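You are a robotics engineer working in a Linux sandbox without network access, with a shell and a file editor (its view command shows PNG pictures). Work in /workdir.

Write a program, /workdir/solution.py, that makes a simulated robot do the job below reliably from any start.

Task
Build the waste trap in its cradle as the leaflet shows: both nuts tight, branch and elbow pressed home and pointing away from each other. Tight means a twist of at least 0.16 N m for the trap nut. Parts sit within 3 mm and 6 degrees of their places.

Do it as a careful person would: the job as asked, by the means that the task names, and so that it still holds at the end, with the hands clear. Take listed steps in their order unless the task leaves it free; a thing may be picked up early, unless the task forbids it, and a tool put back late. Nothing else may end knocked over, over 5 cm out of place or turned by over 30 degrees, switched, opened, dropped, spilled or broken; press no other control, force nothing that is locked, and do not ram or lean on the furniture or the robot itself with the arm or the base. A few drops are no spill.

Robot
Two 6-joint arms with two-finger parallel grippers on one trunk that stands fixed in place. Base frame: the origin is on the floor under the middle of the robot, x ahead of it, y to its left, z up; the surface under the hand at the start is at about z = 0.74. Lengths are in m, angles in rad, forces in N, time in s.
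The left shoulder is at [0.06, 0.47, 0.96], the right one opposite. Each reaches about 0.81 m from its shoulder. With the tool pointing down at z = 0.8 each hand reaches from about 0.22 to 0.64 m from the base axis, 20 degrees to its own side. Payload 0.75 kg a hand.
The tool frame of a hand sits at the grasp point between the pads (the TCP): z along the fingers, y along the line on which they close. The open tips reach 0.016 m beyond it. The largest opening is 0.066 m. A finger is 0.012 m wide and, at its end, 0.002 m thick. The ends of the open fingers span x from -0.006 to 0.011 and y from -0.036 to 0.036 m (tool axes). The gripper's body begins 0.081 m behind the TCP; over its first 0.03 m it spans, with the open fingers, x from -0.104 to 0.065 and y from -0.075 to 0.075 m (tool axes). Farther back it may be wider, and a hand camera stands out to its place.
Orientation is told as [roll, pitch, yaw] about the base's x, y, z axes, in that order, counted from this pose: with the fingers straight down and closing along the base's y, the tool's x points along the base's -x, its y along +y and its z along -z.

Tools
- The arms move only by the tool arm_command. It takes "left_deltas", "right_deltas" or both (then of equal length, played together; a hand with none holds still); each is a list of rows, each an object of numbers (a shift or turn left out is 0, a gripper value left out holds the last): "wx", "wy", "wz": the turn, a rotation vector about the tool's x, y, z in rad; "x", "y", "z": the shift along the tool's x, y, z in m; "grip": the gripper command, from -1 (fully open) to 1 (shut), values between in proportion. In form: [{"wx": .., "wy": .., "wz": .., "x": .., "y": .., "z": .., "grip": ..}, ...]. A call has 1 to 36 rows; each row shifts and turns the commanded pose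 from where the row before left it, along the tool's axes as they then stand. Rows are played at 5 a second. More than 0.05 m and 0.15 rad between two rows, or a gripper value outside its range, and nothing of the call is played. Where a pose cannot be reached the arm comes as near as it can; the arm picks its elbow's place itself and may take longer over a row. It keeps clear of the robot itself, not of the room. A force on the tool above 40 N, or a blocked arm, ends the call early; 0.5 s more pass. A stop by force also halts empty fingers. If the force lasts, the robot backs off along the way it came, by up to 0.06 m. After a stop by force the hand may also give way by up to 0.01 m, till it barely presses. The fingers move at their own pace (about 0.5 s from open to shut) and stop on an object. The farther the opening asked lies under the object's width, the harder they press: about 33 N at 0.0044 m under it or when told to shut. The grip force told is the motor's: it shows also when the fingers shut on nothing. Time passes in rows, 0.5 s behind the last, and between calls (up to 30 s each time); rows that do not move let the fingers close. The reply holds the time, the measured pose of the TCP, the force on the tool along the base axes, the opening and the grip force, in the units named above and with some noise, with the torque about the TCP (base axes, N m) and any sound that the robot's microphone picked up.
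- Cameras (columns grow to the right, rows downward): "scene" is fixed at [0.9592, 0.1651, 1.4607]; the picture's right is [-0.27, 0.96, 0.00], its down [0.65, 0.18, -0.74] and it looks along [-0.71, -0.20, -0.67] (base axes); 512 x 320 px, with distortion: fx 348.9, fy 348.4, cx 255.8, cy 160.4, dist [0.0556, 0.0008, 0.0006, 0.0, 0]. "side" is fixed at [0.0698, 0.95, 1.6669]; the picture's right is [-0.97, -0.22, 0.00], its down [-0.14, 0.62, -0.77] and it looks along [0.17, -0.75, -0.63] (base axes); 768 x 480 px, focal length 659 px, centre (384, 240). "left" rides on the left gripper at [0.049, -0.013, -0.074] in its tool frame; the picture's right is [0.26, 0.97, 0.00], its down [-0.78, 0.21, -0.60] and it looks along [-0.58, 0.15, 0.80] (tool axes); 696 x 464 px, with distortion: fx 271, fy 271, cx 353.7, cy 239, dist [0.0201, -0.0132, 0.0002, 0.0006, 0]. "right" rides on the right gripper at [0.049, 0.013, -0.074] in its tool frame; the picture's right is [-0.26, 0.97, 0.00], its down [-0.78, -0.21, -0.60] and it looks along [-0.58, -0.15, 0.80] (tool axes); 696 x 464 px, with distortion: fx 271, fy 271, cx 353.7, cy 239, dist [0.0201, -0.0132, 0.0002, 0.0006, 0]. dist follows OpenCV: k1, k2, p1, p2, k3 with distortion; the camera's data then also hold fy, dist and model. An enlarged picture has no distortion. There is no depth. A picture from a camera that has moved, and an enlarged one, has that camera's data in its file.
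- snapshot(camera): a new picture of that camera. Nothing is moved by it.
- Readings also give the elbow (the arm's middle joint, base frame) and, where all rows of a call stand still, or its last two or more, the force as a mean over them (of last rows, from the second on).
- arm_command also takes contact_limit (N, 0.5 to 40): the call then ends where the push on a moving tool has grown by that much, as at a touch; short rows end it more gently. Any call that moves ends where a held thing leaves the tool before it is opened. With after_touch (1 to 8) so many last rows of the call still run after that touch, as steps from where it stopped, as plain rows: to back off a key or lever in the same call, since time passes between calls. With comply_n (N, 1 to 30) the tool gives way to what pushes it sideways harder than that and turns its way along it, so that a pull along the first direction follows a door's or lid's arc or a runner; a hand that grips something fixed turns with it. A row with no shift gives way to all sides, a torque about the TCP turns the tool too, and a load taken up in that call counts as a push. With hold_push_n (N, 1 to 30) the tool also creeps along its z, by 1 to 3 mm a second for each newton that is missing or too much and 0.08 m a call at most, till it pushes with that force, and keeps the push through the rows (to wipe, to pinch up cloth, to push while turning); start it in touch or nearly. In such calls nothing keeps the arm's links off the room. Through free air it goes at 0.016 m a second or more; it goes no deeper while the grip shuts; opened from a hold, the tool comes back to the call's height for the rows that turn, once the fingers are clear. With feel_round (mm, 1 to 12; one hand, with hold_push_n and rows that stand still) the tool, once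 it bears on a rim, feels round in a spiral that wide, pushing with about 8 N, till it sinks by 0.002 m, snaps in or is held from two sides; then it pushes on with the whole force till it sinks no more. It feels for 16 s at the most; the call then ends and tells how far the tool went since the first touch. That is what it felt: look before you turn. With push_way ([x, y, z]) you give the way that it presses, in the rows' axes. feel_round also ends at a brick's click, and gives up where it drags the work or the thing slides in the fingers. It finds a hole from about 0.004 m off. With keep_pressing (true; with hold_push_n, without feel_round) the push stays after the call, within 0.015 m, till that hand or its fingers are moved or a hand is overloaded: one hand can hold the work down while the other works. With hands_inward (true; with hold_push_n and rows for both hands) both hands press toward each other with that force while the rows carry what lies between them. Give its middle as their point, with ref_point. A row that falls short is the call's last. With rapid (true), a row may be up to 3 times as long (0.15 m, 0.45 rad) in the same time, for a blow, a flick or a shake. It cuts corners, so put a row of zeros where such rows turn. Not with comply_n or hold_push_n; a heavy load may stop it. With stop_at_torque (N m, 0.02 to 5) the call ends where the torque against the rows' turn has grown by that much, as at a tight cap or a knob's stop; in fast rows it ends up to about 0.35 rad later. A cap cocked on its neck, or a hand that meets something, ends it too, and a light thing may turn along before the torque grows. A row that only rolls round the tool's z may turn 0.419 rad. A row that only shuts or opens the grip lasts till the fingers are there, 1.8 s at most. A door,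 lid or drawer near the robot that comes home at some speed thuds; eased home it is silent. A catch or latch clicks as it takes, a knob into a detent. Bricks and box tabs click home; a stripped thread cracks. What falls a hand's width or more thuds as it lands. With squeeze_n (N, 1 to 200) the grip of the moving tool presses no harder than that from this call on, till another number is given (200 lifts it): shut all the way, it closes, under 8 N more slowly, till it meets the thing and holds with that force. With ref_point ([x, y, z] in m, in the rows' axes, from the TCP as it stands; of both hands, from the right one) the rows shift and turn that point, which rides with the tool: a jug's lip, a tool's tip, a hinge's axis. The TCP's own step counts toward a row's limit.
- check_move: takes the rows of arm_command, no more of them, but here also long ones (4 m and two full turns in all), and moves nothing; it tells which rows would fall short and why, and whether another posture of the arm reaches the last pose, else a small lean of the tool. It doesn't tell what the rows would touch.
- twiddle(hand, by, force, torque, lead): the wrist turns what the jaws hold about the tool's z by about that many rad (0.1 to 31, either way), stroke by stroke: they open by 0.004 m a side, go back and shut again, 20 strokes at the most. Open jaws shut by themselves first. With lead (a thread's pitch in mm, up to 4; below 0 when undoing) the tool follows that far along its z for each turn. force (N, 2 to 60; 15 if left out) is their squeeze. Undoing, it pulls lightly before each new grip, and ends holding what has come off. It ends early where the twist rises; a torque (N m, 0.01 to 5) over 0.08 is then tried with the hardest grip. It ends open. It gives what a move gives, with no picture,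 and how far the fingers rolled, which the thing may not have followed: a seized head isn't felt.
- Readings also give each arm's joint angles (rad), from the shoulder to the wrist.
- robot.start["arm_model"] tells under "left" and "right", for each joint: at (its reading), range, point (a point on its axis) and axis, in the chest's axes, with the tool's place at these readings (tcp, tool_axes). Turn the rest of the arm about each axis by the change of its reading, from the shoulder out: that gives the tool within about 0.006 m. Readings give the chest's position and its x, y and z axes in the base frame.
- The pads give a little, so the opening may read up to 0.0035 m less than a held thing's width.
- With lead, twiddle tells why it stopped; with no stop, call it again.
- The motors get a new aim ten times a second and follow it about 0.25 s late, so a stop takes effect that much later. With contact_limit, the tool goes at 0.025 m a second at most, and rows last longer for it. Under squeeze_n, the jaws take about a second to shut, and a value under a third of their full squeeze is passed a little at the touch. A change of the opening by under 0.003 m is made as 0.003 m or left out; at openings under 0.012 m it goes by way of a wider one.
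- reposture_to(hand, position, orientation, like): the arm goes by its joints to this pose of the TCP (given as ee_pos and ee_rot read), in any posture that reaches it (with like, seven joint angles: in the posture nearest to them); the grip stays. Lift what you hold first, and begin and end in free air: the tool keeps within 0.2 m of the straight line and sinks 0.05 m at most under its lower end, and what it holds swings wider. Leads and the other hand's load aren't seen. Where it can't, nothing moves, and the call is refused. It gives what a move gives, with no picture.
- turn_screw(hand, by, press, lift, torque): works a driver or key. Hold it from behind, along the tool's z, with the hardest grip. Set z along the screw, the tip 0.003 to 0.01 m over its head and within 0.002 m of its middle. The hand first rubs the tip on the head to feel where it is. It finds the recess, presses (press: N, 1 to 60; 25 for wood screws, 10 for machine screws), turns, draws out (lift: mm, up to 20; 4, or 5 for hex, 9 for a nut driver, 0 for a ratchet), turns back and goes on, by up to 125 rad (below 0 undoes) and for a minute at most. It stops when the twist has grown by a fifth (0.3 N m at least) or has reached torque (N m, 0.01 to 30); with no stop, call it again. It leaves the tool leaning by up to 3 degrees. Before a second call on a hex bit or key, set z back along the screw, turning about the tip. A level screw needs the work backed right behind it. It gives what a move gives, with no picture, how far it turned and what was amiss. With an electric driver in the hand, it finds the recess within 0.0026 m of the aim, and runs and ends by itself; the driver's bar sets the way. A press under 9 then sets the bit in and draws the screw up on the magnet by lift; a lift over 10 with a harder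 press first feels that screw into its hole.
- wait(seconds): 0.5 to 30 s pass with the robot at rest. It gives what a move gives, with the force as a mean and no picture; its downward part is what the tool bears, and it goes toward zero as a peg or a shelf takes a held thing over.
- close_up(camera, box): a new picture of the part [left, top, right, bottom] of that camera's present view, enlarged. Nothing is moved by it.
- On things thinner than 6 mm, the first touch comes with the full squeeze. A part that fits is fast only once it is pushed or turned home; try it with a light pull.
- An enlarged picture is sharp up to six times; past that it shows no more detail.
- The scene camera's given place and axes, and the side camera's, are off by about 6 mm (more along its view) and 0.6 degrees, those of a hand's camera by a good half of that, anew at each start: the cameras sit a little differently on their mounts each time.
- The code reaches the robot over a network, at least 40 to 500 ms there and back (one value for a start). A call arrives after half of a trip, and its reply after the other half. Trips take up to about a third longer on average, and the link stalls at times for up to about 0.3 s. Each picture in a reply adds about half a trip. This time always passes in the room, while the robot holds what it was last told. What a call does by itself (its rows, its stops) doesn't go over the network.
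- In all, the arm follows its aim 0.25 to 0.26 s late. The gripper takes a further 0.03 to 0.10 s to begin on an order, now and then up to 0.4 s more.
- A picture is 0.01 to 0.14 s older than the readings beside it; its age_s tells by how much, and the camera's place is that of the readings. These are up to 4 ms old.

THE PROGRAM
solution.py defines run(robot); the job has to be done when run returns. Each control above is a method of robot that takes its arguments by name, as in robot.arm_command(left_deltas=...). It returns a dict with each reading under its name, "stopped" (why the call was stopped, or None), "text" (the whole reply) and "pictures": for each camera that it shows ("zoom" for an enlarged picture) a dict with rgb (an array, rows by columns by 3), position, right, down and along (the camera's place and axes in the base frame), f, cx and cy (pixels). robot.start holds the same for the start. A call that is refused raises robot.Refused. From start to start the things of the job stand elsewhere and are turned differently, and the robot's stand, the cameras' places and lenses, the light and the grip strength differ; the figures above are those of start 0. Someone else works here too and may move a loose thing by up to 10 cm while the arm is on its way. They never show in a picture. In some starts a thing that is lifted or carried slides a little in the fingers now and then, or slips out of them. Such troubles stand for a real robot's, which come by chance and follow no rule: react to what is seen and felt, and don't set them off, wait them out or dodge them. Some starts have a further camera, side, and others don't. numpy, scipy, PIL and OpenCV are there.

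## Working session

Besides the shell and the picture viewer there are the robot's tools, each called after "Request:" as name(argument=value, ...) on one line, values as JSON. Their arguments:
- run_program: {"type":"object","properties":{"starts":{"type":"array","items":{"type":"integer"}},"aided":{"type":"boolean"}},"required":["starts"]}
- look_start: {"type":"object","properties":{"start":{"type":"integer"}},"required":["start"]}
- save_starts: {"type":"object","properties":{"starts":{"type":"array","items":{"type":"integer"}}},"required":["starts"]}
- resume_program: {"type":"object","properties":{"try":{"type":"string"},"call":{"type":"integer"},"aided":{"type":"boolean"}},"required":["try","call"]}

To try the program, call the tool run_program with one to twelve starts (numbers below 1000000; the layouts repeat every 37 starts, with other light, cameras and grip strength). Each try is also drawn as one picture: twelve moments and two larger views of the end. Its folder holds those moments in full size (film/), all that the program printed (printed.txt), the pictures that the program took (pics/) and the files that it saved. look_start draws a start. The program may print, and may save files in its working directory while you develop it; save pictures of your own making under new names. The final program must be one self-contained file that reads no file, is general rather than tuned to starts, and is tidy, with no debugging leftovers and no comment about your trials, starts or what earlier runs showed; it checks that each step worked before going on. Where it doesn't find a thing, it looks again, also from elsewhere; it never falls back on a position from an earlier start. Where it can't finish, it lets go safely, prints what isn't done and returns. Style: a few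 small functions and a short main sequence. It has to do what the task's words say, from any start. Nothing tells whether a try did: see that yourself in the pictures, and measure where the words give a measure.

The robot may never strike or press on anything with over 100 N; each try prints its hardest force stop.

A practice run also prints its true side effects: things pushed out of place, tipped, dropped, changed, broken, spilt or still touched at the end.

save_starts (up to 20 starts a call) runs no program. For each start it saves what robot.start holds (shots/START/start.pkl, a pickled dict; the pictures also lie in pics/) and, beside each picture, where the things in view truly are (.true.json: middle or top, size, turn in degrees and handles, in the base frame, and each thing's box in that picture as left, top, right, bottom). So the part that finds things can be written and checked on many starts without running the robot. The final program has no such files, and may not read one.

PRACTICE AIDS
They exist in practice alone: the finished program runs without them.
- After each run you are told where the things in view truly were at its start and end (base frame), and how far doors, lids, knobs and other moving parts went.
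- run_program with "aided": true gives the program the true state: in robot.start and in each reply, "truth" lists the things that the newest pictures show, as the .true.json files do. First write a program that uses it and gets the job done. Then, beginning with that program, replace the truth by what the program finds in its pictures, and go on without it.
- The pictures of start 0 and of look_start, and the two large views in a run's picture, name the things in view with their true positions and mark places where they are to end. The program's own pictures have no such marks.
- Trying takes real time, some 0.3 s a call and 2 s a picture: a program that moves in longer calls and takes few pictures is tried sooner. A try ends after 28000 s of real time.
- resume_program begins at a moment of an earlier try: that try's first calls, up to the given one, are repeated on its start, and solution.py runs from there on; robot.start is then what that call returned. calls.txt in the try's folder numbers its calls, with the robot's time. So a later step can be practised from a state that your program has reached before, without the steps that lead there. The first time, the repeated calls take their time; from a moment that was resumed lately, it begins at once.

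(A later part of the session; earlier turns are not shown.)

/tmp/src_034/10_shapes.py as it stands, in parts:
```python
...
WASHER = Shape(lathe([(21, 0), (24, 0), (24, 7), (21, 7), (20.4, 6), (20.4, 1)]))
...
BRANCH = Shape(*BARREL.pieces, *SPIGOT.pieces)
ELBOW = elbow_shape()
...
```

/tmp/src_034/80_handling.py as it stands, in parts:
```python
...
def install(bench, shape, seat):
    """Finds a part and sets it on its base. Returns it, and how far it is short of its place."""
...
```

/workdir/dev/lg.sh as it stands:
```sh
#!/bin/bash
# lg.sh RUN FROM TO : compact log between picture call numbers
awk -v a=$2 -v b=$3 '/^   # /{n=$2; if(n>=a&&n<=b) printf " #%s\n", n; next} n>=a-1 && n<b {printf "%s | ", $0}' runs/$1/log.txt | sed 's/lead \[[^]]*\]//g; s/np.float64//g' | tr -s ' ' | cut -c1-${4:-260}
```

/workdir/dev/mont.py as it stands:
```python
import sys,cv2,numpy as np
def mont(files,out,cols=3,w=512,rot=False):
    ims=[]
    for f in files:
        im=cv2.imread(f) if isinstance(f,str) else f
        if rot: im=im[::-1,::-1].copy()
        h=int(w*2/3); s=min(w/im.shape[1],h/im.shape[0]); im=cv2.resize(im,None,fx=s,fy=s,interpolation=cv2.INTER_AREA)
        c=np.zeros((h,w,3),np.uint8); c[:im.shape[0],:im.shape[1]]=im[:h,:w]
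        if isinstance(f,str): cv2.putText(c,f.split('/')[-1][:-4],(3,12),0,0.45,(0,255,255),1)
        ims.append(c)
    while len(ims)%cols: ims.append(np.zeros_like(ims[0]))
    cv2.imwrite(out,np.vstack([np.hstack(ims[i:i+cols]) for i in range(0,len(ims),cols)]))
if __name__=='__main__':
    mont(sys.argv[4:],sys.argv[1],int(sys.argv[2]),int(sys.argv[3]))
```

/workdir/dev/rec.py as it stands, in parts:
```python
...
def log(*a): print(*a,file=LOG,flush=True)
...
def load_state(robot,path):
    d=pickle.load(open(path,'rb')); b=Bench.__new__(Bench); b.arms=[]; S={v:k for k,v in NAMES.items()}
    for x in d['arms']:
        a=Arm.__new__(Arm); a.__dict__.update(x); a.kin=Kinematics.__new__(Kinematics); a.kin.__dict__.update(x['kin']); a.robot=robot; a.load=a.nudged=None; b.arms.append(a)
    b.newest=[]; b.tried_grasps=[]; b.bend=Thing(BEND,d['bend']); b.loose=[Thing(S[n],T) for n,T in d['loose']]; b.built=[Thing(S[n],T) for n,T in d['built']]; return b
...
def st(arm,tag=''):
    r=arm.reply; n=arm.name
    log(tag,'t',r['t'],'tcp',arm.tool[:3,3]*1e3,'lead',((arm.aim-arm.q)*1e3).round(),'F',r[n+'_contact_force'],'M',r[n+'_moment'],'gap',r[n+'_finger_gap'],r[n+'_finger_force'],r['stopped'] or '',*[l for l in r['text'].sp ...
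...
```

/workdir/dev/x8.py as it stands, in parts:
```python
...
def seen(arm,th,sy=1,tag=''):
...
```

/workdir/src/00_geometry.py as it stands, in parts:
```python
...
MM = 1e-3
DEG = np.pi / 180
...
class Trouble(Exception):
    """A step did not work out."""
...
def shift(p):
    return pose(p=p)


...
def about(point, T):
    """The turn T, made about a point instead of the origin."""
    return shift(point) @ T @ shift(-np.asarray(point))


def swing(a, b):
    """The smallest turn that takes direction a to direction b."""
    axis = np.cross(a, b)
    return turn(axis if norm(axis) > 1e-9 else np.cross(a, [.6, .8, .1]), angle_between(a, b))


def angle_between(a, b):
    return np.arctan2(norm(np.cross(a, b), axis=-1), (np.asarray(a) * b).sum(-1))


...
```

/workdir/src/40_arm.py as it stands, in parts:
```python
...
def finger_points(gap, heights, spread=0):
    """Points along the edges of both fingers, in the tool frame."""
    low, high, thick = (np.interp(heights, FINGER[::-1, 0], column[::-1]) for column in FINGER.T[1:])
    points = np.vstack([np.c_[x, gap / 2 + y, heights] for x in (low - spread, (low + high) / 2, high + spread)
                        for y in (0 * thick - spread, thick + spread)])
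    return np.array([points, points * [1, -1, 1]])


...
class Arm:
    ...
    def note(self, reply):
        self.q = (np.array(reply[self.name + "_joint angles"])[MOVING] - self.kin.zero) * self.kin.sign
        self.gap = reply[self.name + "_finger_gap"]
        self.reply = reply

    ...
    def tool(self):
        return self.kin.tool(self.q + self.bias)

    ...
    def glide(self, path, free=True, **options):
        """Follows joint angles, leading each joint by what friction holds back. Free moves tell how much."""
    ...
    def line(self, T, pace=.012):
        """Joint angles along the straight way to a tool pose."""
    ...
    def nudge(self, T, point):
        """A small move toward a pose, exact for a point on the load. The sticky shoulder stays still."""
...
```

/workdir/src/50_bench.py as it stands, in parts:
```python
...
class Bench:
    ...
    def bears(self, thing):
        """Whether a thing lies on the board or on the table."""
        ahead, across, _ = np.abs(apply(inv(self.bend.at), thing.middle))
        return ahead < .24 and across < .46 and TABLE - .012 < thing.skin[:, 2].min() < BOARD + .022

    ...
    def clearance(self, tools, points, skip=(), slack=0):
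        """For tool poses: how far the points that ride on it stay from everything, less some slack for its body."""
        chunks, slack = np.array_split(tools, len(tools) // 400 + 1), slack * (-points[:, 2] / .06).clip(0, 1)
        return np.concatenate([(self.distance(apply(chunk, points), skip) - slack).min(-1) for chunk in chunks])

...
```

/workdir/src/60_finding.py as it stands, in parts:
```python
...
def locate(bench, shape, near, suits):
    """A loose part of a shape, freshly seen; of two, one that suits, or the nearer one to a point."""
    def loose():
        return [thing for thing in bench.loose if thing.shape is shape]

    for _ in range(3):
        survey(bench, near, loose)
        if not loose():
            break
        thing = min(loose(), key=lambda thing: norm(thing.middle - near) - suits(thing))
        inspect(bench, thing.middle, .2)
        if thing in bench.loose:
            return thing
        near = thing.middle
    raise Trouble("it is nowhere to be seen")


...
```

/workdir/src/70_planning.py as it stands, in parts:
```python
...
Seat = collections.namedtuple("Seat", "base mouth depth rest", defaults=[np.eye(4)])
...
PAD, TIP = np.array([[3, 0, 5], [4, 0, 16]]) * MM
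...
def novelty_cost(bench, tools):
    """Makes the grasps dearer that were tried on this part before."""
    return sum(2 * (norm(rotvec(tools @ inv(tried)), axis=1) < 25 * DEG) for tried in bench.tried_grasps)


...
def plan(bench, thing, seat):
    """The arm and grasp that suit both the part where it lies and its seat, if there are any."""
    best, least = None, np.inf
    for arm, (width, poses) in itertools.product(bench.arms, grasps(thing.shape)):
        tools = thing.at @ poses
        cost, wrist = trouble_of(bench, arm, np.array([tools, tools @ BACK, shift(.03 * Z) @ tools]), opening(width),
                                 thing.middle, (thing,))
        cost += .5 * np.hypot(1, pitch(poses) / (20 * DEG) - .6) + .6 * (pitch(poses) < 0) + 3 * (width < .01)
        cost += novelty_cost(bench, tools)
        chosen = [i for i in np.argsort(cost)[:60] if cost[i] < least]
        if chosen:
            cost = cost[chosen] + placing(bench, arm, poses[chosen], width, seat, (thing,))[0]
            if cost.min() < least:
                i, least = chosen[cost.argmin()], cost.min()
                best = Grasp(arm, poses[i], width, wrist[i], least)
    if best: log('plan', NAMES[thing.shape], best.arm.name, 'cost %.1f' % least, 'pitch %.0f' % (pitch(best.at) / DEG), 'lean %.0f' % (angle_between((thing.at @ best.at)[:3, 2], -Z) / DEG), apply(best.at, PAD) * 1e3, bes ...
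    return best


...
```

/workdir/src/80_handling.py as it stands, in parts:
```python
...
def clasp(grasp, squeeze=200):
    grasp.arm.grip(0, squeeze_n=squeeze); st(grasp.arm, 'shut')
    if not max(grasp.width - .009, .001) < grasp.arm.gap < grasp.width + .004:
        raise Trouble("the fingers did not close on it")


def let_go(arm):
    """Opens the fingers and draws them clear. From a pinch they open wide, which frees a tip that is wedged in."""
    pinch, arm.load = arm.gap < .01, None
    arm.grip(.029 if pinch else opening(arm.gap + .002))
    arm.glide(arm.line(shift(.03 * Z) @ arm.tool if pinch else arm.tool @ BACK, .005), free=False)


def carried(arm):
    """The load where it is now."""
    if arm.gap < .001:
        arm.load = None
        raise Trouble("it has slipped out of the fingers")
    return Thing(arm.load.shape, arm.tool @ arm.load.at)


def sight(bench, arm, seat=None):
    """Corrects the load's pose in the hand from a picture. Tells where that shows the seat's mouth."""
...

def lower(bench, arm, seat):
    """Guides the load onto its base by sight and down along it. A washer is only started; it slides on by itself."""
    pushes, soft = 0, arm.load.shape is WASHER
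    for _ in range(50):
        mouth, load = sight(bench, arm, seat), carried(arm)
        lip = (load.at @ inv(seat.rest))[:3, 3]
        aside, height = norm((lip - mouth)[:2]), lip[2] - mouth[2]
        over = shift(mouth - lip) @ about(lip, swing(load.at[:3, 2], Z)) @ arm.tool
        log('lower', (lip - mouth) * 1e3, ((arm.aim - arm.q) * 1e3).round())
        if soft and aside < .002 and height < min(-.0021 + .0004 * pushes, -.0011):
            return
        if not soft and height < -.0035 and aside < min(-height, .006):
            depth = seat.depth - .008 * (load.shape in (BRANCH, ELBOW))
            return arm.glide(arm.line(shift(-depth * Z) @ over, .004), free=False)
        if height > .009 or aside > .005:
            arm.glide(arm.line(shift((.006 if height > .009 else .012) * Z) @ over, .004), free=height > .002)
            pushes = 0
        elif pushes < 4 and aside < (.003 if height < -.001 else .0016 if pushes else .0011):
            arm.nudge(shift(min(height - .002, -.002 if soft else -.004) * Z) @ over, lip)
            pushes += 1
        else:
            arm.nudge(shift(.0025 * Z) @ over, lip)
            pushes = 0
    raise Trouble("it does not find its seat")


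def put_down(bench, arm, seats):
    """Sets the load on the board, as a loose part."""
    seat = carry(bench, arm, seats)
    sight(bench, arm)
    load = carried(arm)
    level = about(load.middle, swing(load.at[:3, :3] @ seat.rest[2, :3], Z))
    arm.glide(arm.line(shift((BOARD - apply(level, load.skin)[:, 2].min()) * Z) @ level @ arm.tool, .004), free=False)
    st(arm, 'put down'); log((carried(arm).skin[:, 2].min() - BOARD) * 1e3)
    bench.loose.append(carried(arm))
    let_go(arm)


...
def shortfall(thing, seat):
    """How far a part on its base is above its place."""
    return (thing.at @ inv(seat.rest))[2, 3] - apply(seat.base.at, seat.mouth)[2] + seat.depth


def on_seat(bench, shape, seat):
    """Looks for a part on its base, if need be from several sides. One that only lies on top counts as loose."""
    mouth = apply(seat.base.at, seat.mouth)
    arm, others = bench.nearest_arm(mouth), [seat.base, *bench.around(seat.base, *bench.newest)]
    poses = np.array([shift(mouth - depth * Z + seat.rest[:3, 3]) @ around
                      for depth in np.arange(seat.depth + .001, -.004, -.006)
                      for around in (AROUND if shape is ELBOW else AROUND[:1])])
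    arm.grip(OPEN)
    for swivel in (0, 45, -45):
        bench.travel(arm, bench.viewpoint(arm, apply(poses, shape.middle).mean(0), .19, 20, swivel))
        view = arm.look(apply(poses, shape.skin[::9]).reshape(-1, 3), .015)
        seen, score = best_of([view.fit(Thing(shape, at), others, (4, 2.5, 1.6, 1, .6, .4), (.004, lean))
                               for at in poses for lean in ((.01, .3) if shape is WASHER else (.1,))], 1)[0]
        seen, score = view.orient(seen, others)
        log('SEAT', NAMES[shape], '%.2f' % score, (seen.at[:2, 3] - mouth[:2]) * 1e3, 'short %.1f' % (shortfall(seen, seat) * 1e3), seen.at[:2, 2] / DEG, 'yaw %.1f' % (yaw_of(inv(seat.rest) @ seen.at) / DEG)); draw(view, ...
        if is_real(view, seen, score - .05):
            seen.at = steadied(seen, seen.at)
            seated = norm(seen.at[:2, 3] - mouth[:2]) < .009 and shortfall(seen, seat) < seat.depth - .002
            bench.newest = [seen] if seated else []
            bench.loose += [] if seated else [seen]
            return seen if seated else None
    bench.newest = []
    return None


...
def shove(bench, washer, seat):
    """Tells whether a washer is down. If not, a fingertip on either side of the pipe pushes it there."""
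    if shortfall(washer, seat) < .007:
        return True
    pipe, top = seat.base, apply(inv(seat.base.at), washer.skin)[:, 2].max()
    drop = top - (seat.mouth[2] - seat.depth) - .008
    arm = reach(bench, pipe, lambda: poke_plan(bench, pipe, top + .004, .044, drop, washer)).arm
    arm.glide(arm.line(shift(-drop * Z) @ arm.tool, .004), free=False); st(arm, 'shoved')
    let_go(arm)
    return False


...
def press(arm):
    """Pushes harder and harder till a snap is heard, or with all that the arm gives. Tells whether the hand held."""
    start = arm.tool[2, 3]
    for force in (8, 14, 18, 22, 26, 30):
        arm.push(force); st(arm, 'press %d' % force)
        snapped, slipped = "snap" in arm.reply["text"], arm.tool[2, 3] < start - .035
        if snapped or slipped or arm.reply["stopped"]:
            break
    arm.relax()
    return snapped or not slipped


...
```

View /tmp/m.png

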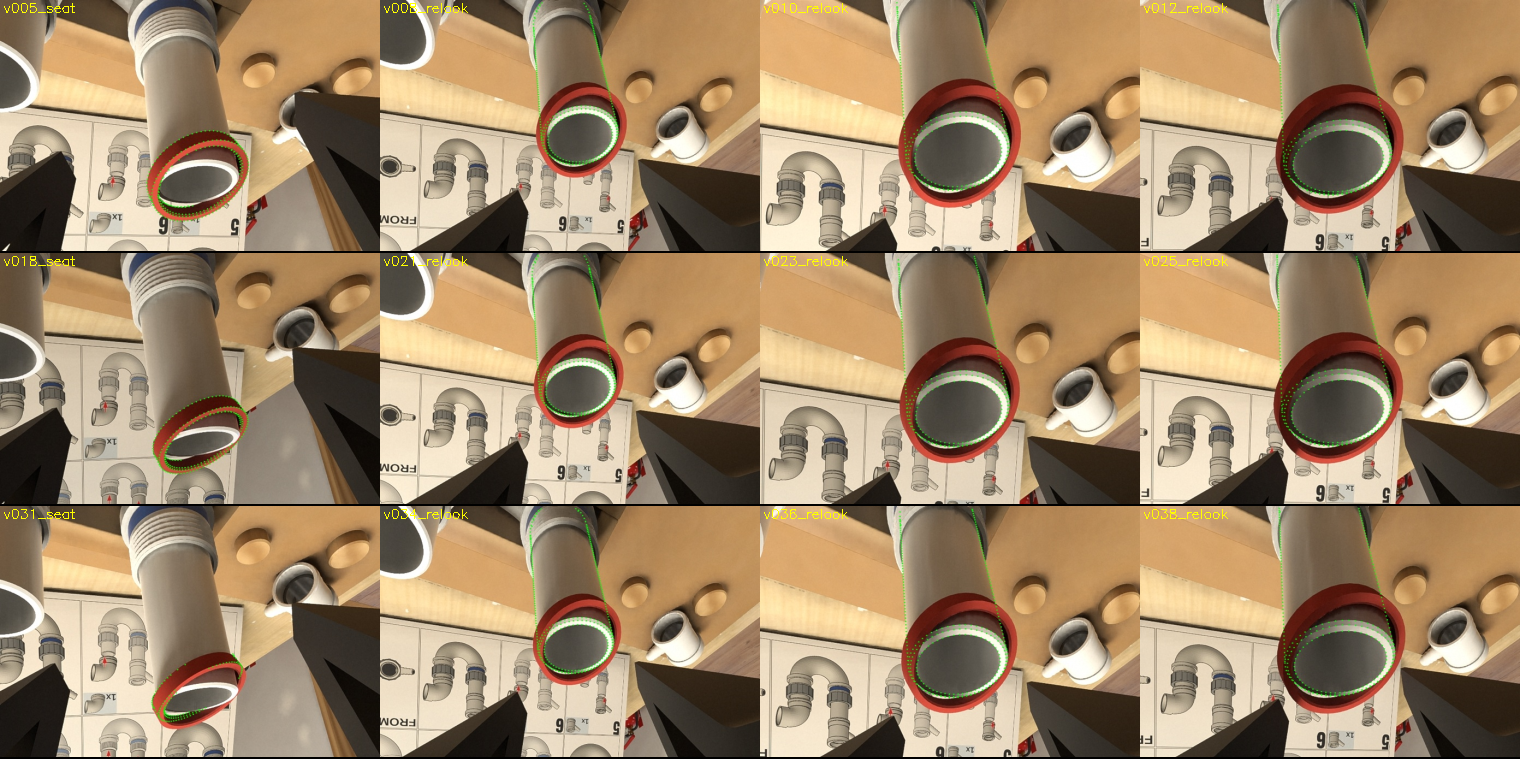

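```bash
cd /workdir && for r in runs/030_* runs/031_*; do echo $r; grep -B14 "SEAT washer\|washer seat" $r/log.txt | grep -v "^   #" | grep "load\|base\|lower\|SEAT\|shov\|carry" | cut -c1-110 | tail -32; done 2>/dev/null | head -170
```

```text
runs/030_start0
  load 0.92 gap 0.0022 [ 0.04 -0.01  0.09] [-0.36  0.29]
carry [0.] [1] lean 16
  base 0.80 [0.18 1.34 1.41] [-0.02 -0.1 ]
  load 0.93 gap 0.0022 [ 0.14 -0.03  0.11] [ 0.32 -0.6 ]
lower [-1.98 -0.01 17.5 ] [  0.  -7.   4.  -2. -10.   4.]
  base 0.83 [-0.49  0.12 -0.94] [ 0.01 -0.6 ]
  load 0.93 gap 0.0022 [0.03 0.01 0.01] [ 0.01 -0.09]
lower [0.05 1.22 5.46] [  2. -42.   3.  -3.  -7.   2.]
  base 0.79 [-0.06  0.99  0.03] [ 0.06 -0.99]
  load 0.94 gap 0.0022 [ 0.05  0.01 -0.03] [-0.11 -0.  ]
lower [0.5  0.66 2.01] [  1. -23.   4.  -5.  -9.   2.]
  base 0.88 [ 0.5  -1.8  -0.07] [-0.09 -0.18]
  load 0.94 gap 0.0022 [-0.01 -0.08 -0.33] [0.49 0.48]
lower [ 0.59 -0.05 -2.01] [ -0. -23.  10.  -4. -11.   4.]
SEAT washer 0.80 [ 0.23 -0.43 -0.63] [2.22 0.63]
  load 0.89 gap 0.0022 [0.1  0.05 0.28] [0.19 0.18]
carry [0.] [1] lean 9
  base 0.69 [ 0.78 -4.39  0.24] [0.29 1.85]
  load 0.86 gap 0.0022 [0.08 0.04 0.34] [-0.43  0.89]
lower [-4.17  0.59 13.44] [ -3.  -5. -17.   1.   6.   6.]
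  base 0.73 [ 0.1   0.5  -0.12] [-0.1   1.95]
  load 0.87 gap 0.0022 [ 0.02 -0.03  0.04] [-0.    0.41]
lower [-0.64 -0.51  3.87] [-5. -9.  5.  9. -9. -5.]
  base 0.73 [ 0.6  -0.14  0.53] [-0.13  1.48]
  load 0.88 gap 0.0022 [-0.    0.11  0.06] [ 0.59 -0.33]
lower [ 0.56  0.64 -2.63] [ -1. -24.  13.   4. -15.  -4.]
SEAT washer 0.82 [ 1.    0.32 33.35] [ 8.92 -5.92]
runs/030_start1
  load 0.93 gap 0.0016 [0.06 0.03 0.09] [-0.18 -0.37]
lower [-0.94  0.88  4.6 ] [  2.  -3. -20.  -6.   6.   5.]
  base 0.77 [-0.63 -1.91  1.55] [0.07 0.93]
  load 0.91 gap 0.0016 [-0.01  0.04  0.06] [-0.29  0.13]
lower [-0.09 -1.32  4.44] [  4. -23.  -3.  -6.  -9.   5.]
  base 0.82 [-0.72  1.1  -1.55] [ 0.1  -0.39]
  load 0.92 gap 0.0016 [ 0.04 -0.01  0.02] [-0.42  0.19]
lower [1.3  0.35 3.33] [  5. -21.  -4.  -7.  -3.   6.]
  base 0.85 [ 0.37 -0.25  0.11] [ 0.04 -0.15]
  load 0.92 gap 0.0016 [0.   0.04 0.08] [-0.34  0.48]
lower [ 0.87 -0.11  2.53] [  2. -21.  -2.  -2.  -2.  -0.]
  base 0.89 [ 0.62  0.56 -0.07] [0.17 0.01]
  load 0.92 gap 0.0016 [-0.36 -0.39 -1.79] [4.08 0.33]
lower [ 0.15  0.34 -3.13] [ -2. -21.  -4.  -1.   1.  -3.]
SEAT washer 0.83 [-1.59 -0.49 -1.74] [ 2.53 10.86]
  load 0.92 gap 0.0029 [-0.04  0.01 -0.21] [ 0.7  -0.72]
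carry [0.] [1] lean 2
  base 0.66 [ 6.5  -0.41  1.45] [-3.99  1.79]
  load 0.88 gap 0.0027 [-0.28  0.26 -0.06] [0.01 0.63]
lower [-1.71 -2.4  19.3 ] [-0. -5.  4.  0. -5.  1.]
  base 0.66 [-0.28 -0.44 -1.82] [-3.96  2.38]
  load 0.90 gap 0.0027 [-0.02  0.02 -0.03] [0.54 0.3 ]
lower [-0.8  -0.27  4.61] [-3. -7.  1.  2. -4. -2.]
  base 0.71 [0.18 0.87 1.73] [-2.96  0.84]
  load 0.90 gap 0.0029 [-0.03 -0.19  0.05] [-0.42 -0.54]
lower [-0.55  1.01 -6.29] [ -2. -21.   2.   4.  -2.  -3.]
SEAT washer 0.79 [ 0.74  0.73 -1.58] [ 5.66 -9.06]
runs/030_start2
  load 0.88 gap 0.0031 [ 0.04  0.02 -0.06] [0.32 0.85]
carry [0.] [1] lean 9
  base 0.85 [ 2.89 -2.5   0.11] [-0.3   0.53]
  load 0.86 gap 0.0031 [ 0.09 -0.03 -0.04] [1.32 2.24]
lower [-2.67  0.81  0.8 ] [ -4. -49.  11.   8. -12.  -3.]
  base 0.89 [-0.02  0.21  0.16] [-0.28  0.47]
  load 0.88 gap 0.0031 [ 0.   -0.   -0.04] [1.56 1.28]
lower [-0.06 -0.07  0.64] [ -2. -25.   3.   4.  -5.  -4.]
  base 0.92 [ 0.9   0.72 -0.01] [-0.52  0.45]
  load 0.89 gap 0.0031 [-0.05  0.31 -0.73] [4.14 2.35]
lower [ 0.78  0.42 -2.94] [ -2. -27.   6.   2.  -1.  -7.]
SEAT washer 0.55 [ 0.44  1.57 66.91] [11.31 -3.1 ]
  load 0.90 gap 0.0031 [ 0.2  -0.18 -0.54] [-1.78 -1.88]
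carry [0.] [1] lean 1
  base 0.80 [0.72 1.32 0.52] [-0.75  0.2 ]
  load 0.89 gap 0.0031 [ 0.   -0.01  0.3 ] [-0.36  0.13]
lower [-0.42 -0.47 20.68] [-3. -5.  6.  4. -6. -5.]
  base 0.86 [0.04 0.08 0.35] [-0.77  0.2 ]
  load 0.90 gap 0.0031 [-0.02 -0.    0.1 ] [ 0.08 -0.48]
lower [-0.05  0.1   3.77] [-2. -3.  1.  3.  1. -1.]
  base 0.93 [-0.96 -0.54 -1.55] [-0.68  0.5 ]
  load 0.90 gap 0.0031 [-0.22  0.17 -0.63] [2.12 0.77]
lower [ 0.79 -0.38 -1.6 ] [ -0. -23.   6.   0.  -6.   3.]
  base 0.89 [ 0.76 -0.23  1.23] [-0.33  1.39]
  load 0.90 gap 0.0031 [ 0.02  0.11 -0.19] [1.94 1.65]
lower [ 0.25 -0.22 -4.01] [  2. -19.  10.  -1.  -5.   0.]
SEAT washer 0.87 [ 0.06  0.41 -0.64] [ 4.29 -3.72]
runs/030_start4
runs/031_start0
lower [-1.09 -0.21  2.9 ] [  2. -40.  -1.  -3.  -4.   3.]
  load 0.93 gap 0.0028 [-0.01 -0.02  0.05] [ 0.21 -0.21]
  base 0.78 [-0.14  0.01 -0.08] [-0.04 -0.48]
lower [-0.42  0.02  0.79] [  2. -21.  -7.  -2.  -0.   4.]
  load 0.90 gap 0.0028 [ 0.03  0.05 -0.16] [-0.02 -0.02]
  base 0.79 [-0.22 -0.29  0.29] [-0.16 -0.36]
lower [ 0.65  0.12 -1.43] [  1. -21.   2.  -2.  -7.   6.]
  load 0.90 gap 0.0028 [-0.07 -0.08  0.26] [0.31 0.44]
  base 0.86 [-0.29 -0.35  0.06] [-0.12 -0.43]
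lower [ 0.49  0.29 -4.47] [  1. -21.   0.  -3.  -6.   5.]
SEAT washer 0.84 [-0.44 -0.42 -0.15] [-1.29  0.6 ]
lower [-0.08  0.68  1.72] [ -1. -21.  -0.  -4.  -8.   5.]
  load 0.91 gap 0.0028 [-0.06  0.03 -0.24] [-0.18 -0.13]
  base 0.82 [-0.87  0.87  0.63] [ 0.68 -1.45]
lower [ 0.61  1.3  -1.69] [ -1. -20.   5.  -7.  -8.   9.]
  load 0.91 gap 0.0028 [-0.03  0.04  0.11] [-0.28  0.16]
  base 0.78 [-0.53  0.78  0.28] [ 0.94 -1.42]
lower [ 0.12  0.19 -1.47] [ -2. -20.  -8.  -3.   8.   2.]
  load 0.91 gap 0.0028 [ 0.06 -0.02 -0.05] [-0.2   0.18]
  base 0.75 [-0.62  0.88  0.47] [ 0.75 -1.46]
lower [ 0.19  0.1  -1.62] [ -4. -20.   0.   2.  -0.  -3.]
SEAT washer 0.87 [ 0.17  0.59 -2.53] [-0.48 -0.65]
runs/031_start10
lower [ 1.03 -0.43  5.18] [  2. -18. -10.  -8.   0.   4.]
  load 0.94 gap 0.0029 [-0.08  0.05  0.09] [ 0.71 -0.37]
  base 0.81 [-0.13 -0.51 -1.23] [ 0.5  -1.27]
lower [ 0.89 -1.45  3.75] [ -1. -18.  -5.   1.   0.  -3.]
  load 0.94 gap 0.0029 [-0.02 -0.    0.1 ] [ 0.8  -0.74]
  base 0.84 [-0.   -0.39 -0.56] [ 0.19 -0.62]
lower [ 0.22 -0.35  0.59] [ -1. -18.  -7.   0.   3.   1.]
  load 0.94 gap 0.0029 [-0.1  -0.05  0.  ] [ 0.93 -0.69]
  base 0.89 [-0.12 -0.65 -0.55] [ 0.05 -0.61]
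lower [ 0.52  0.22 -3.1 ] [  0. -18.  -4.  -4.   1.   5.]
SEAT washer 0.85 [-0.2  -1.42 -2.19] [-1.06 -0.5 ]
lower [-0.08 -1.06  2.48] [ -3. -25.  -1.   7.  -2.  -6.]
  load 0.91 gap 0.0024 [ 0.02 -0.07 -0.03] [ 0.47 -0.61]
  base 0.80 [ 0.65 -0.62 -0.23] [ 1.69 -0.9 ]
lower [ 0.64 -0.1   2.43] [ -3. -25.  -1.   4.  -1.  -9.]
  load 0.91 gap 0.0024 [0.07 0.05 0.07] [ 0.6  -0.69]
  base 0.79 [ 1.18 -1.04 -0.22] [ 3.12 -1.17]
lower [-0.81 -0.11 -0.53] [ -2. -25.  11.   4. -15. -10.]
  load 0.92 gap 0.0024 [-0.19  0.13 -0.69] [-0.85 -1.55]
  base 0.81 [ 1.79 -2.15  0.25] [ 0.99 -0.89]
lower [ 0.29 -0.54 -1.44] [ -1. -25.  16.   4. -11. -10.]
SEAT washer 0.90 [ 1.68 -0.46 -0.69] [-0.56 -0.29]
runs/031_start2
lower [-0.23  0.14  0.12] [ -1. -23.  -7.  -3.   4.   4.]
  load 0.91 gap 0.0031 [ 0.03 -0.08 -0.2 ] [1.7  1.62]
  base 0.89 [-0.03  0.62 -0.11] [-0.46 -0.94]
lower [ 0.93  0.86 -1.27] [ -1. -23.   2.  -4.  -0.   3.]
  load 0.91 gap 0.0031 [-0.02  0.03  0.15] [1.71 2.03]
  base 0.89 [-0.08  0.41  0.03] [-0.48 -0.94]
lower [ 0.41 -0.53 -1.37] [  2. -23.  -8.  -6.   8.   6.]
  load 0.92 gap 0.0031 [-0.02 -0.02  0.  ] [1.57 1.98]
  base 0.90 [-0.06  0.13 -0.23] [-0.4  -0.87]
lower [ 0.53 -0.33 -1.69] [  3. -23.  -1.  -6.  -1.   5.]
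SEAT washer 0.87 [-0.09 -0.34 -1.85] [-0.07 -0.32]
lower [-0.32  0.83  3.03] [ -5. -18. -15.   9.   5.  -5.]
  load 0.90 gap 0.0031 [-0.02  0.03  0.12] [-0.61 -0.65]
  base 0.85 [ 0.12 -0.54  0.42] [-0.48  0.32]
lower [3.23 2.04 1.01] [ -4. -18.   5.   8.  -7.  -3.]
  load 0.90 gap 0.0031 [-0.02  0.03  0.08] [ 0.  -0.3]
  base 0.85 [0.78 0.25 0.63] [-0.29  1.  ]
lower [-0.13 -0.39 -0.15] [ -2. -18.  -2.   3.   6.   1.]
  load 0.90 gap 0.0031 [0.01 0.02 0.  ] [ 0.04 -0.22]
  base 0.83 [ 0.39 -0.34  0.36] [-0.07  1.24]
lower [ 0.09 -0.38 -1.92] [  1. -18.   4.   1.  -6.  -0.]
SEAT washer 0.90 [-0.52 -1.26 -1.65] [ 0.36 -0.56]
runs/031_start23
carry [0.07] [1] lean 31 yaw -30
  load 0.92 gap 0.0022 [ 0.01 -0.02  0.1 ] [0.69 0.7 ]
  base 0.79 [ 0.35  0.59 -2.16] [2.   0.69]
lower [-1.76 -1.42 19.97] [ -1.  -9.   8.   3. -16.  -2.]
  load 0.92 gap 0.0022 [ 0.01  0.02 -0.03] [0.33 0.17]
  base 0.83 [-0.99  0.24 -2.07] [0.2  0.05]
lower [0.2  0.69 3.69] [ -1. -50.  -1.   2.  -8.   2.]
  load 0.93 gap 0.0022 [-0.59 -0.28 -1.03] [-2.35  1.87]
  base 0.86 [ 0.23  0.31 -0.33] [ 0.46 -0.08]
lower [-0.39  0.49 -2.65] [ -1. -23.  -5.   1.   1.   1.]
SEAT washer 0.01 [ 0.03 -0.63 72.33] [-1.32  1.12]
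lower [-6.05 -0.37  0.05] [  2. -28. -11.   3.  -1.  -1.]
  load 0.85 gap 0.0018 [ 0.03 -0.01  0.09] [0.47 0.21]
  base 0.18 [-6.42 -1.65 -5.16] [ 2.07 -0.89]
lower [-3.14  2.76 24.21] [ -1. -51.   1.  -3.  -6.   1.]
```

```bash
cd /workdir && for r in 030_start0 030_start2; do grep -n -A3 "SEAT washer" runs/$r/log.txt | cut -c1-120; ls runs/$r | grep -i seat | head -20; done
```

```text
151:SEAT washer 0.80 [ 0.23 -0.43 -0.63] [2.22 0.63]
152-== state 218 washer
153-relook washer True 0.82 [ 0.04 -1.49  0.67] [ 294.5  -149.3   772.22]
154-relook elbow True 0.79 [-0.24 -0.47  0.24] [ 331.59 -232.04  783.38]
--
181:SEAT washer 0.82 [ 1.    0.32 33.35] [ 8.92 -5.92]
182-== state 252 washer
183-relook nut True 0.81 [ 0.76  0.34 -0.63] [265.77 257.69 773.37]
184-plan nut left cost 2.8 pitch 15 lean 15 [ 0.  0. 15.] 1
v034_seat.jpg
v049_seat.jpg
v079_seat.jpg
v094_seat.jpg
v111_seat.jpg
v136_seat.jpg
140:SEAT washer 0.55 [ 0.44  1.57 66.91] [11.31 -3.1 ]
141-== state 222 washer
142-relook washer True 0.84 [-0.25  1.15  0.65] [ 289.59 -301.31  772.92]
143-plan washer right cost 1.6 pitch 7 lean 8 [-22.2   -0.94  15.42] 1
--
182:SEAT washer 0.87 [ 0.06  0.41 -0.64] [ 4.29 -3.72]
183-== state 278 washer
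184-relook nut True 0.80 [ 0.42  0.22 -0.16] [ 506.49 -175.03  775.  ]
185-plan nut right cost 2.0 pitch 45 lean 45 [ 0.  0. 15.] 1
v047_seat.jpg
v060_seat.jpg
v083_seat.jpg
v105_seat.jpg
v162_seat.jpg
```

```bash
cd /workdir && ls runs/030_start0 | grep "^v0[6-9]" | tr '\n' ' '; ls runs/030_start2 | grep "^v0[6-9]" | tr '\n' ' '; python3 dev/mont.py /tmp/m.png 3 600 runs/030_start0/v093*.jpg runs/030_start0/v094_seat.jpg runs/030_start0/v079_seat.jpg runs/030_start2/v082*.jpg runs/030_start2/v083_seat.jpg runs/030_start2/v105_seat.jpg
```

```text
v060_relook.jpg v061_relook.jpg v062_relook.jpg v063_relook.jpg v064_relook.jpg v065_relook.jpg v066_relook.jpg v067_relook.jpg v068_relook.jpg v069_relook.jpg v070_relook.jpg v071_relook.jpg v072_relook.jpg v073_relook.jpg v074_sight.jpg v075_sight.jpg v076_sight.jpg v077_sight.jpg v078_sight.jpg v079_seat.jpg v080_relook.jpg v081_relook.jpg v082_relook.jpg v083_relook.jpg v084_relook.jpg v085_relook.jpg v086_relook.jpg v087_relook.jpg v088_relook.jpg v089_relook.jpg v090_sight.jpg v091_sight.jpg v092_sight.jpg v093_sight.jpg v094_seat.jpg v095_relook.jpg v096_relook.jpg v097_relook.jpg v098_relook.jpg v099_relook.jpg v060_seat.jpg v061_relook.jpg v062_wide.jpg v063_relook.jpg v064_relook.jpg v065_relook.jpg v066_relook.jpg v067_relook.jpg v068_relook.jpg v069_relook.jpg v070_relook.jpg v071_relook.jpg v072_wide.jpg v073_relook.jpg v074_relook.jpg v075_relook.jpg v076_relook.jpg v077_relook.jpg v078_relook.jpg v079_sight.jpg v080_sight.jpg v081_sight.jpg v082_sight.jpg v083_seat.jpg v084_relook.jpg v085_wide.jpg v086_relook.jpg v087_relook.jpg v088_relook.jpg v089_relook.jpg v090_relook.jpg v091_relook.jpg v092_wide.jpg v093_relook.jpg v094_relook.jpg v095_relook.jpg v096_relook.jpg v097_relook.jpg v098_relook.jpg v099_relook.jpg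 
```

View /tmp/m.png

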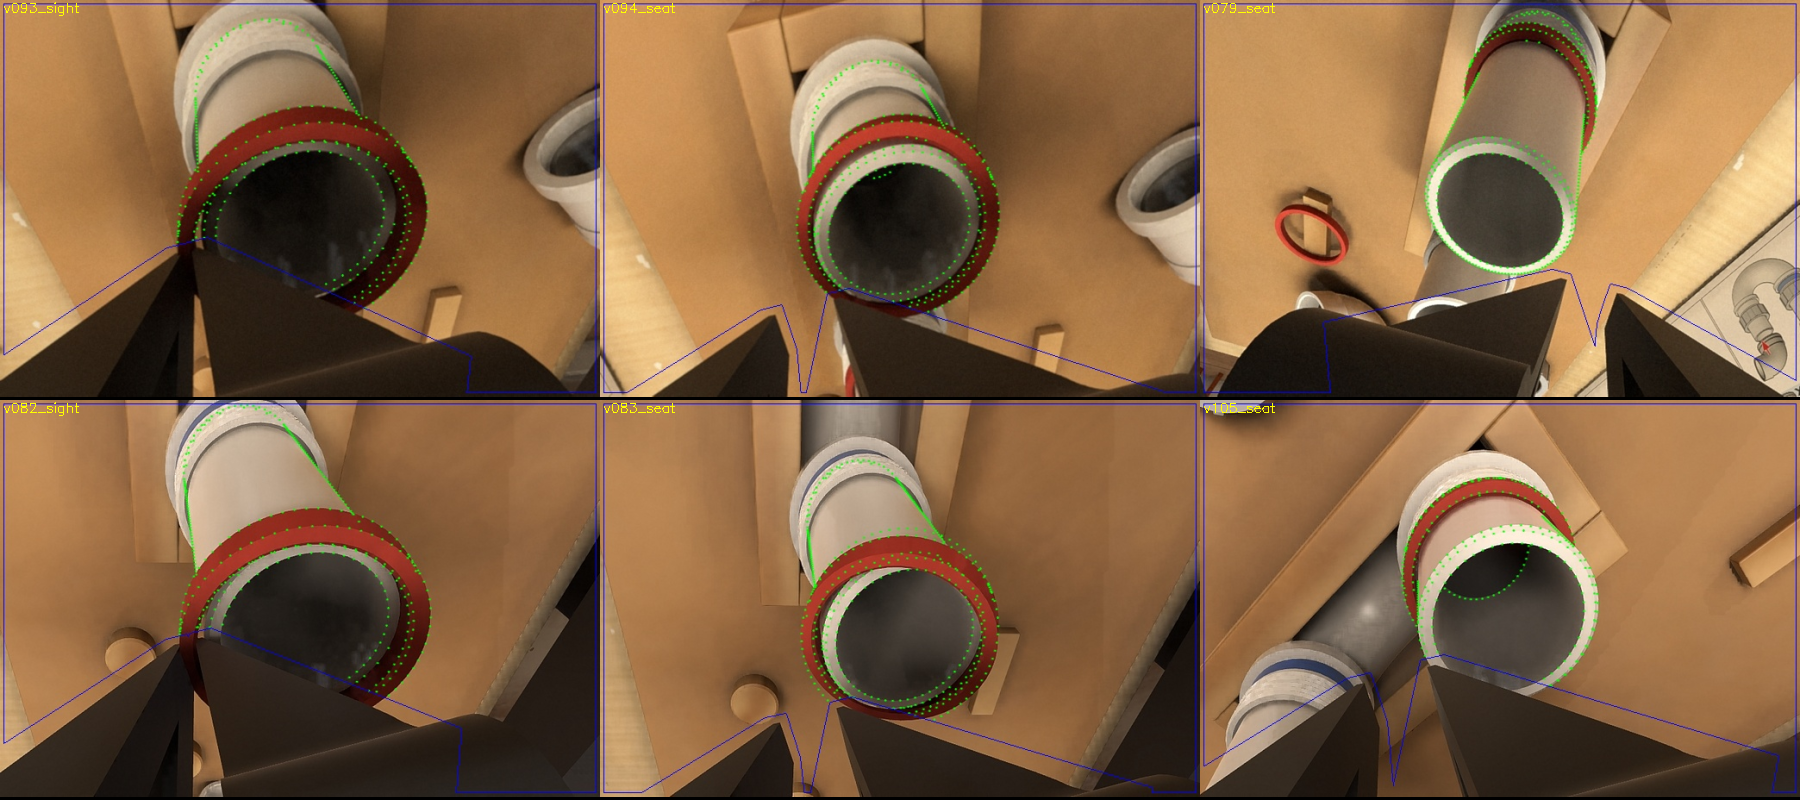

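```bash
cd /workdir && python3 - <<'EOF'
import re
p='src/80_handling.py'; s=open(p).read()
old=s[s.index('def lower('):s.index('def put_down(')]
new='''def lower(bench, arm, seat):
    """Guides the load onto its base by sight and down along it. A washer is only started, and slides on by itself;
    if it tips in the fingers, it has caught on the rim and is lifted again."""
    pushes, soft = 0, arm.load.shape is WASHER
    for attempt in range(60):
        mouth, load = sight(bench, arm, seat), carried(arm)
        lip = (load.at @ inv(seat.rest))[:3, 3]
        aside, height = norm((lip - mouth)[:2]), lip[2] - mouth[2]
        over = shift(mouth - lip) @ about(lip, swing(load.at[:3, 2], Z)) @ arm.tool
        if not pushes:
            hanging = arm.load.at[:3, 2]
        caught = soft and angle_between(hanging, arm.load.at[:3, 2]) > (1.2 + attempt / 20) * DEG
        log('lower', (lip - mouth) * 1e3, ((arm.aim - arm.q) * 1e3).round(), 'tip %.1f' % (angle_between(hanging, arm.load.at[:3, 2]) / DEG))
        if soft and pushes and not caught and aside < .002 and height < min(-.0025 + .0004 * pushes, -.0011):
            return
        if not soft and height < -.0035 and aside < min(-height, .006):
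            depth = seat.depth - .008 * (load.shape in (BRANCH, ELBOW))
            return arm.glide(arm.line(shift(-depth * Z) @ over, .004), free=False)
        if height > .009 or aside > .005:
            arm.glide(arm.line(shift((.006 if height > .009 else .012) * Z) @ over, .004), free=height > .002)
            pushes = 0
        elif pushes < 4 and not caught and aside < (.003 if height < -.001 else .0016 if pushes else .0011):
            arm.nudge(shift(min(height - .002, -.002 if soft else -.004) * Z) @ over, lip)
            pushes += 1
        else:
            arm.nudge(shift(.0025 * Z) @ over, lip)
            pushes = 0
    raise Trouble("it does not find its seat")


'''
s=s.replace(old,new)
s=s.replace('''            seated = norm(seen.at[:2, 3] - mouth[:2]) < .009 and shortfall(seen, seat) < seat.depth - .002
''','''            high_side = shortfall(seen, seat) + .021 * norm(seen.at[:2, 2])
            seated = norm(seen.at[:2, 3] - mouth[:2]) < .009 and high_side < seat.depth - .0015
''')
s=s.replace('''    arm.glide(arm.line(shift(-drop * Z) @ arm.tool, .004), free=False); st(arm, 'shoved')
    let_go(arm)
''','''    start = arm.tool
    for depth in (*np.arange(.014, drop, .02), drop):
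        arm.glide(arm.line(shift(-depth * Z) @ start, .004), free=False); st(arm, 'shoved')
        if arm.tool[2, 3] > start[2, 3] - depth + .005:
            break
    let_go(arm)
''')
s=s.replace("< grasp.arm.gap < grasp.width + .004:","< grasp.arm.gap < 1.06 * grasp.width + .002:")
open(p,'w').write(s)

p='src/60_finding.py'; s=open(p).read()
s=s.replace('''    """A loose part of a shape, freshly seen; of two, one that suits, or the nearer one to a point."""''','''    """A loose part of a shape, freshly seen; of two, one that lies on the work, one that suits, or the nearer."""''')
s=s.replace("key=lambda thing: norm(thing.middle - near) - suits(thing))","key=lambda thing: (bench.bears(thing), not suits(thing), norm(thing.middle - near)))")
open(p,'w').write(s)

p='src/70_planning.py'; s=open(p).read()
s=s.replace('''        cost += novelty_cost(bench, tools)
''','''        shut = bench.clearance(tools, np.vstack(finger_points(width, [TIP[2]])), (thing,))
        cost += novelty_cost(bench, tools) + ((.003 - shut).clip(0) / MM) ** 2
''')
open(p,'w').write(s)
EOF
cat > dev/x15.py <<'EOF'
@guard
def run(robot):
    bench=load_state(robot,'/workdir/runs/031_start23/state158.pkl'); arm=bench.arms[1]
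    arm.note(robot.start); arm.aim=arm.q+np.array([-1,-23,-5,1,1,1])*1e-3; pipe=bench.built[0]
    bench.loose.remove(min([t for t in bench.loose if t.shape is WASHER],key=lambda t:norm(t.middle-[.448,.055,.77])))
    let_go(arm); seat=Seat(pipe,.105*Z,.075)
    w=on_seat(bench,WASHER,seat); log(w)
    install(bench,WASHER,seat,shove)
    install(bench,WASHER,Seat(bench.built[1],.072*Z,.042),shove)
EOF
dev/build.sh dev/rec.py dev/x15.py
```

```text
(no output)
```

Request:
resume_program(try="031_start23", call=187)

```text
start 23: the program ran to its end; ended at 1000 s after 572 calls; force stops 0; side effects: none; picture: runs/037_start23/film.png
truly, at the start (base frame, m): long pipe middle [0.419, -0.086, 0.81], turned -40.0 degrees; sealing washer middle [0.44, 0.05, 0.771], turned -90.0 degrees; short pipe middle [0.515, -0.392, 0.794], turned 158.0 degrees; sealing washer middle [0.44, -0.25, 0.771], turned -90.0 degrees; trap nut middle [0.393, 0.223, 0.769], turned 39.0 degrees; appliance branch middle [0.64, 0.159, 0.777], turned 160.0 degrees; trap nut middle [0.42, -0.433, 0.769], turned -143.0 degrees; outlet elbow middle [0.654, -0.404, 0.781], turned -2.0 degrees; trap bend middle [0.55, -0.1, 0.811], turned -90.0 degrees; waste trap board middle [0.51, -0.1, 0.782], turned -90.0 degrees
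truly, at the end (base frame, m): long pipe middle [0.544, -0.062, 0.885], turned -11.0 degrees; sealing washer middle [0.544, -0.062, 0.866], turned -119.0 degrees; short pipe middle [0.544, -0.152, 0.869], turned 157.0 degrees; sealing washer middle [0.544, -0.062, 0.873], turned 15.0 degrees; trap nut middle [0.388, 0.216, 0.769], turned 39.0 degrees; appliance branch middle [0.635, 0.151, 0.777], turned 160.0 degrees; trap nut middle [0.414, -0.44, 0.769], turned -143.0 degrees; outlet elbow middle [0.648, -0.411, 0.781], turned -2.0 degrees; trap bend middle [0.544, -0.107, 0.811], turned -90.0 degrees; waste trap board middle [0.504, -0.107, 0.782], turned -90.0 degrees
trouble washer it is nowhere to be seen
trouble washer it is nowhere to be seen
trouble washer it is nowhere to be seen
trouble washer it is nowhere to be seen
```

```bash
cd /workdir; dev/lg.sh 037_start23 0 130 330 | head -80
```

```text
SEAT washer 0.49 [ 1.8 -0.71] short -2.2 [-13.56 -2.29] yaw -11.7 | #5
SEAT washer 0.46 [-3.61 7.84] short -10.5 [-12.28 -16.87] yaw -1.6 | #7
SEAT washer 0.43 [ 5.94 -8.06] short -8.5 [-9.3 6.54] yaw -7.7 | #9
None | plan washer right cost 4.1 pitch 30 lean 30 [22.1 3.3 14.44] 1 | relook washer True 0.84 [-5.95 -6.77 0.17] [ 447.07 -252.69 770.76] | #12
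 #13
plan washer right cost 4.4 pitch 30 lean 30 [-22.1 -3.3 14.44] 1 | plan washer right cost 4.4 pitch 30 lean 30 [-22.1 -3.3 14.44] 1 | relook washer True 0.93 [-1.02 1.19 0.23] [ 446.05 -251.51 770.99] | #16
relook washer True 0.95 [-0.09 1.47 0.78] [ 445.96 -250.03 771.78] | #18
relook washer True 0.94 [-0.11 -0.15 -0.18] [ 445.85 -250.18 771.6 ] | #20
 miss [-0.57 -0.05 4.4 ] | relook washer True 0.94 [-0.17 0.04 -0.03] [ 445.68 -250.14 771.56] | #22
 miss [ 0.51 -0.66 0.71] | shut t 304.9 tcp [ 424.19 -254.88 788.92] F [1.1, 0.6, 0.4] M [0.16, -0.08, 0.03] gap 0.0018 29.4 | load 0.94 gap 0.0018 [ 0.39 -0.26 0.3 ] [-0.67 0.19] | #25
carry 0 0.30141744010156146 1 lean 29 yaw 105 | load 0.88 gap 0.0018 [ 0.32 -0.07 0.18] [0.37 1.11] | base 0.64 [-6.73 -3.85 -0.66] [2.8 1.32] | #29
lower [ 3.54 4.73 20.42] [ -4. -7. 5. -2. -13. 4.] tip 0.0 | load 0.91 gap 0.0018 [ 0. -0.04 0.04] [0.5 0.92] | base 0.77 [-5.34 -5.37 -1.72] [0.16 0.25] | #31
lower [-0.96 0.65 -1.19] [ -1. -60. 12. 6. -13. 0.] tip 0.0 | load 0.91 gap 0.0018 [-0.02 0.02 -0.07] [ 0.07 -0.06] | base 0.80 [-4.93 -4.65 -0.35] [0.93 0.27] | #33
lower [-0.24 0.47 -2.01] [ -3. -18. -3. 8. 5. -4.] tip 0.1 | load 0.70 gap 0.0018 [-0.73 -0.11 -1.52] [-2.68 -1.65] | base 0.76 [-6.34 -6. -0.35] [-1.43 -1.25] | #35
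lower [ 0.92 -0.26 -2.27] [ -1. -19. 5. -3. -16. -4.] tip 3.7 | load 0.64 gap 0.0018 [-0.19 0.07 -0.78] [-2.88 -2.38] | base 0.77 [-7.8 -7.38 0.15] [-2.38 -2.03] | #37
lower [ 0.91 -0.09 -2.28] [ -2. -19. -15. 7. 8. -6.] tip 0.0 | load 0.64 gap 0.0018 [-0.32 0.04 -0.28] [-2.59 -3.03] | base 0.76 [-8.31 -8.04 0.28] [-2.58 -2.15] | #39
lower [ 0.95 -0.06 -2.42] [ 2. -18. 3. -2. 6. 2.] tip 0.8 | down t 323.0 tcp [563.52 -77.2 954.42] F [14.0, 10.4, 6.7] M [0.06, 0.2, 0.0] gap 0.0018 29.9 | SEAT washer 0.62 [-6.82 -4.56] short 5.5 [ 0.3 -0.37] yaw -1.3 | #46
== state 46 washer | #49
 #52
 #55
 #58
 #61
relook nut True 0.83 [-5.45 -8.48 1.22] [ 427.2 -436.77 775.17] | #64
 #65
 #69
 #72
 #75
relook branch True 0.76 [-3.83 -8.76 3.05] [642.98 155.69 779.55] | #78
 #79
 #82
 #85
 #89
 #92
 #95
 #98
 #101
relook nut True 0.84 [ 0.05 -0.11 -1.63] [ 427.25 -436.88 773.54] | #104
 #105
 #109
 #112
 #115
relook branch True 0.74 [ 0.09 1.29 -1.26] [643.08 156.98 778.28] | #118
 #119
identify False [0.7 0.35 0.78] [('washer', (0.0)), ('washer', (0.0)), ('washer', (0.0))] | identify True [0.7 0.35 0.78] [('washer', (0.22)), ('washer', (0.21)), ('washer', (0.2)), ('washer', (0.2))] | #120
 #123
 #126
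 #129
```

```bash
cd /workdir && for r in 035_start23 036_start23 037_start23; do echo $r; sed -n '1,2p;184,196p' runs/$r/calls.txt | cut -c1-200; done; diff runs/036_start23/solution.py runs/037_start23/solution.py | tail -30;  python3 dev/mont.py /tmp/m.png 4 450 runs/037_start23/v00[579]_seat.jpg runs/037_start23/v0{29,31,33,35,37,39}_sight.jpg runs/037_start23/v046_seat.jpg runs/037_start23/film/*0[01]*.png
```

```text
035_start23
1 2.1 s reposture_to
2 4.0 s reposture_to
184 265.0 s close_up
185 267.4 s arm_command
186 267.7 s close_up
187 269.2 s arm_command
188 269.6 s close_up
189 271.6 s arm_command
190 271.9 s close_up
191 274.2 s arm_command
192 274.5 s close_up
193 276.7 s arm_command
194 277.0 s close_up
036_start23
1 2.1 s reposture_to
2 4.0 s reposture_to
184 265.0 s close_up
185 267.4 s arm_command
186 267.7 s close_up
187 269.2 s arm_command
188 270.6 s arm_command
189 273.0 s arm_command
190 274.4 s arm_command
191 276.6 s reposture_to
192 276.9 s close_up
193 280.2 s arm_command
194 281.6 s reposture_to
195 281.9 s close_up
196 283.8 s arm_command
037_start23
1 2.1 s reposture_to
2 4.0 s reposture_to
184 265.0 s close_up
185 267.4 s arm_command
186 267.7 s close_up
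187 269.2 s arm_command
188 270.6 s arm_command
189 273.0 s arm_command
190 274.4 s arm_command
191 276.7 s reposture_to
192 277.0 s close_up
193 280.5 s reposture_to
194 280.8 s close_up
195 285.1 s reposture_to
196 285.4 s close_up
>         if soft and pushes and not caught and aside < .002 and height < min(-.0025 + .0004 * pushes, -.0011):
1322c1327
<         elif pushes < 4 and aside < (.003 if height < -.001 else .0016 if pushes else .0011):
---
>         elif pushes < 4 and not caught and aside < (.003 if height < -.001 else .0016 if pushes else .0011):
1405c1410,1411
<             seated = norm(seen.at[:2, 3] - mouth[:2]) < .009 and shortfall(seen, seat) < seat.depth - .002
---
>             high_side = shortfall(seen, seat) + .021 * norm(seen.at[:2, 2])
>             seated = norm(seen.at[:2, 3] - mouth[:2]) < .009 and high_side < seat.depth - .0015
1443c1449,1453
<     arm.glide(arm.line(shift(-drop * Z) @ arm.tool, .004), free=False); st(arm, 'shoved')
---
>     start = arm.tool
>     for depth in (*np.arange(.014, drop, .02), drop):
>         arm.glide(arm.line(shift(-depth * Z) @ start, .004), free=False); st(arm, 'shoved')
>         if arm.tool[2, 3] > start[2, 3] - depth + .005:
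>             break
1624c1634
<     bench.loose=[t for t in bench.loose if t.shape is not WASHER]
---
>     bench.loose.remove(min([t for t in bench.loose if t.shape is WASHER],key=lambda t:norm(t.middle-[.448,.055,.77])))
1626,1628c1636,1638
<     for k in range(3):
<         w=on_seat(bench,WASHER,seat)
<         if shove(bench,w,seat): break
---
>     w=on_seat(bench,WASHER,seat); log(w)
>     install(bench,WASHER,seat,shove)
>     install(bench,WASHER,Seat(bench.built[1],.072*Z,.042),shove)
```

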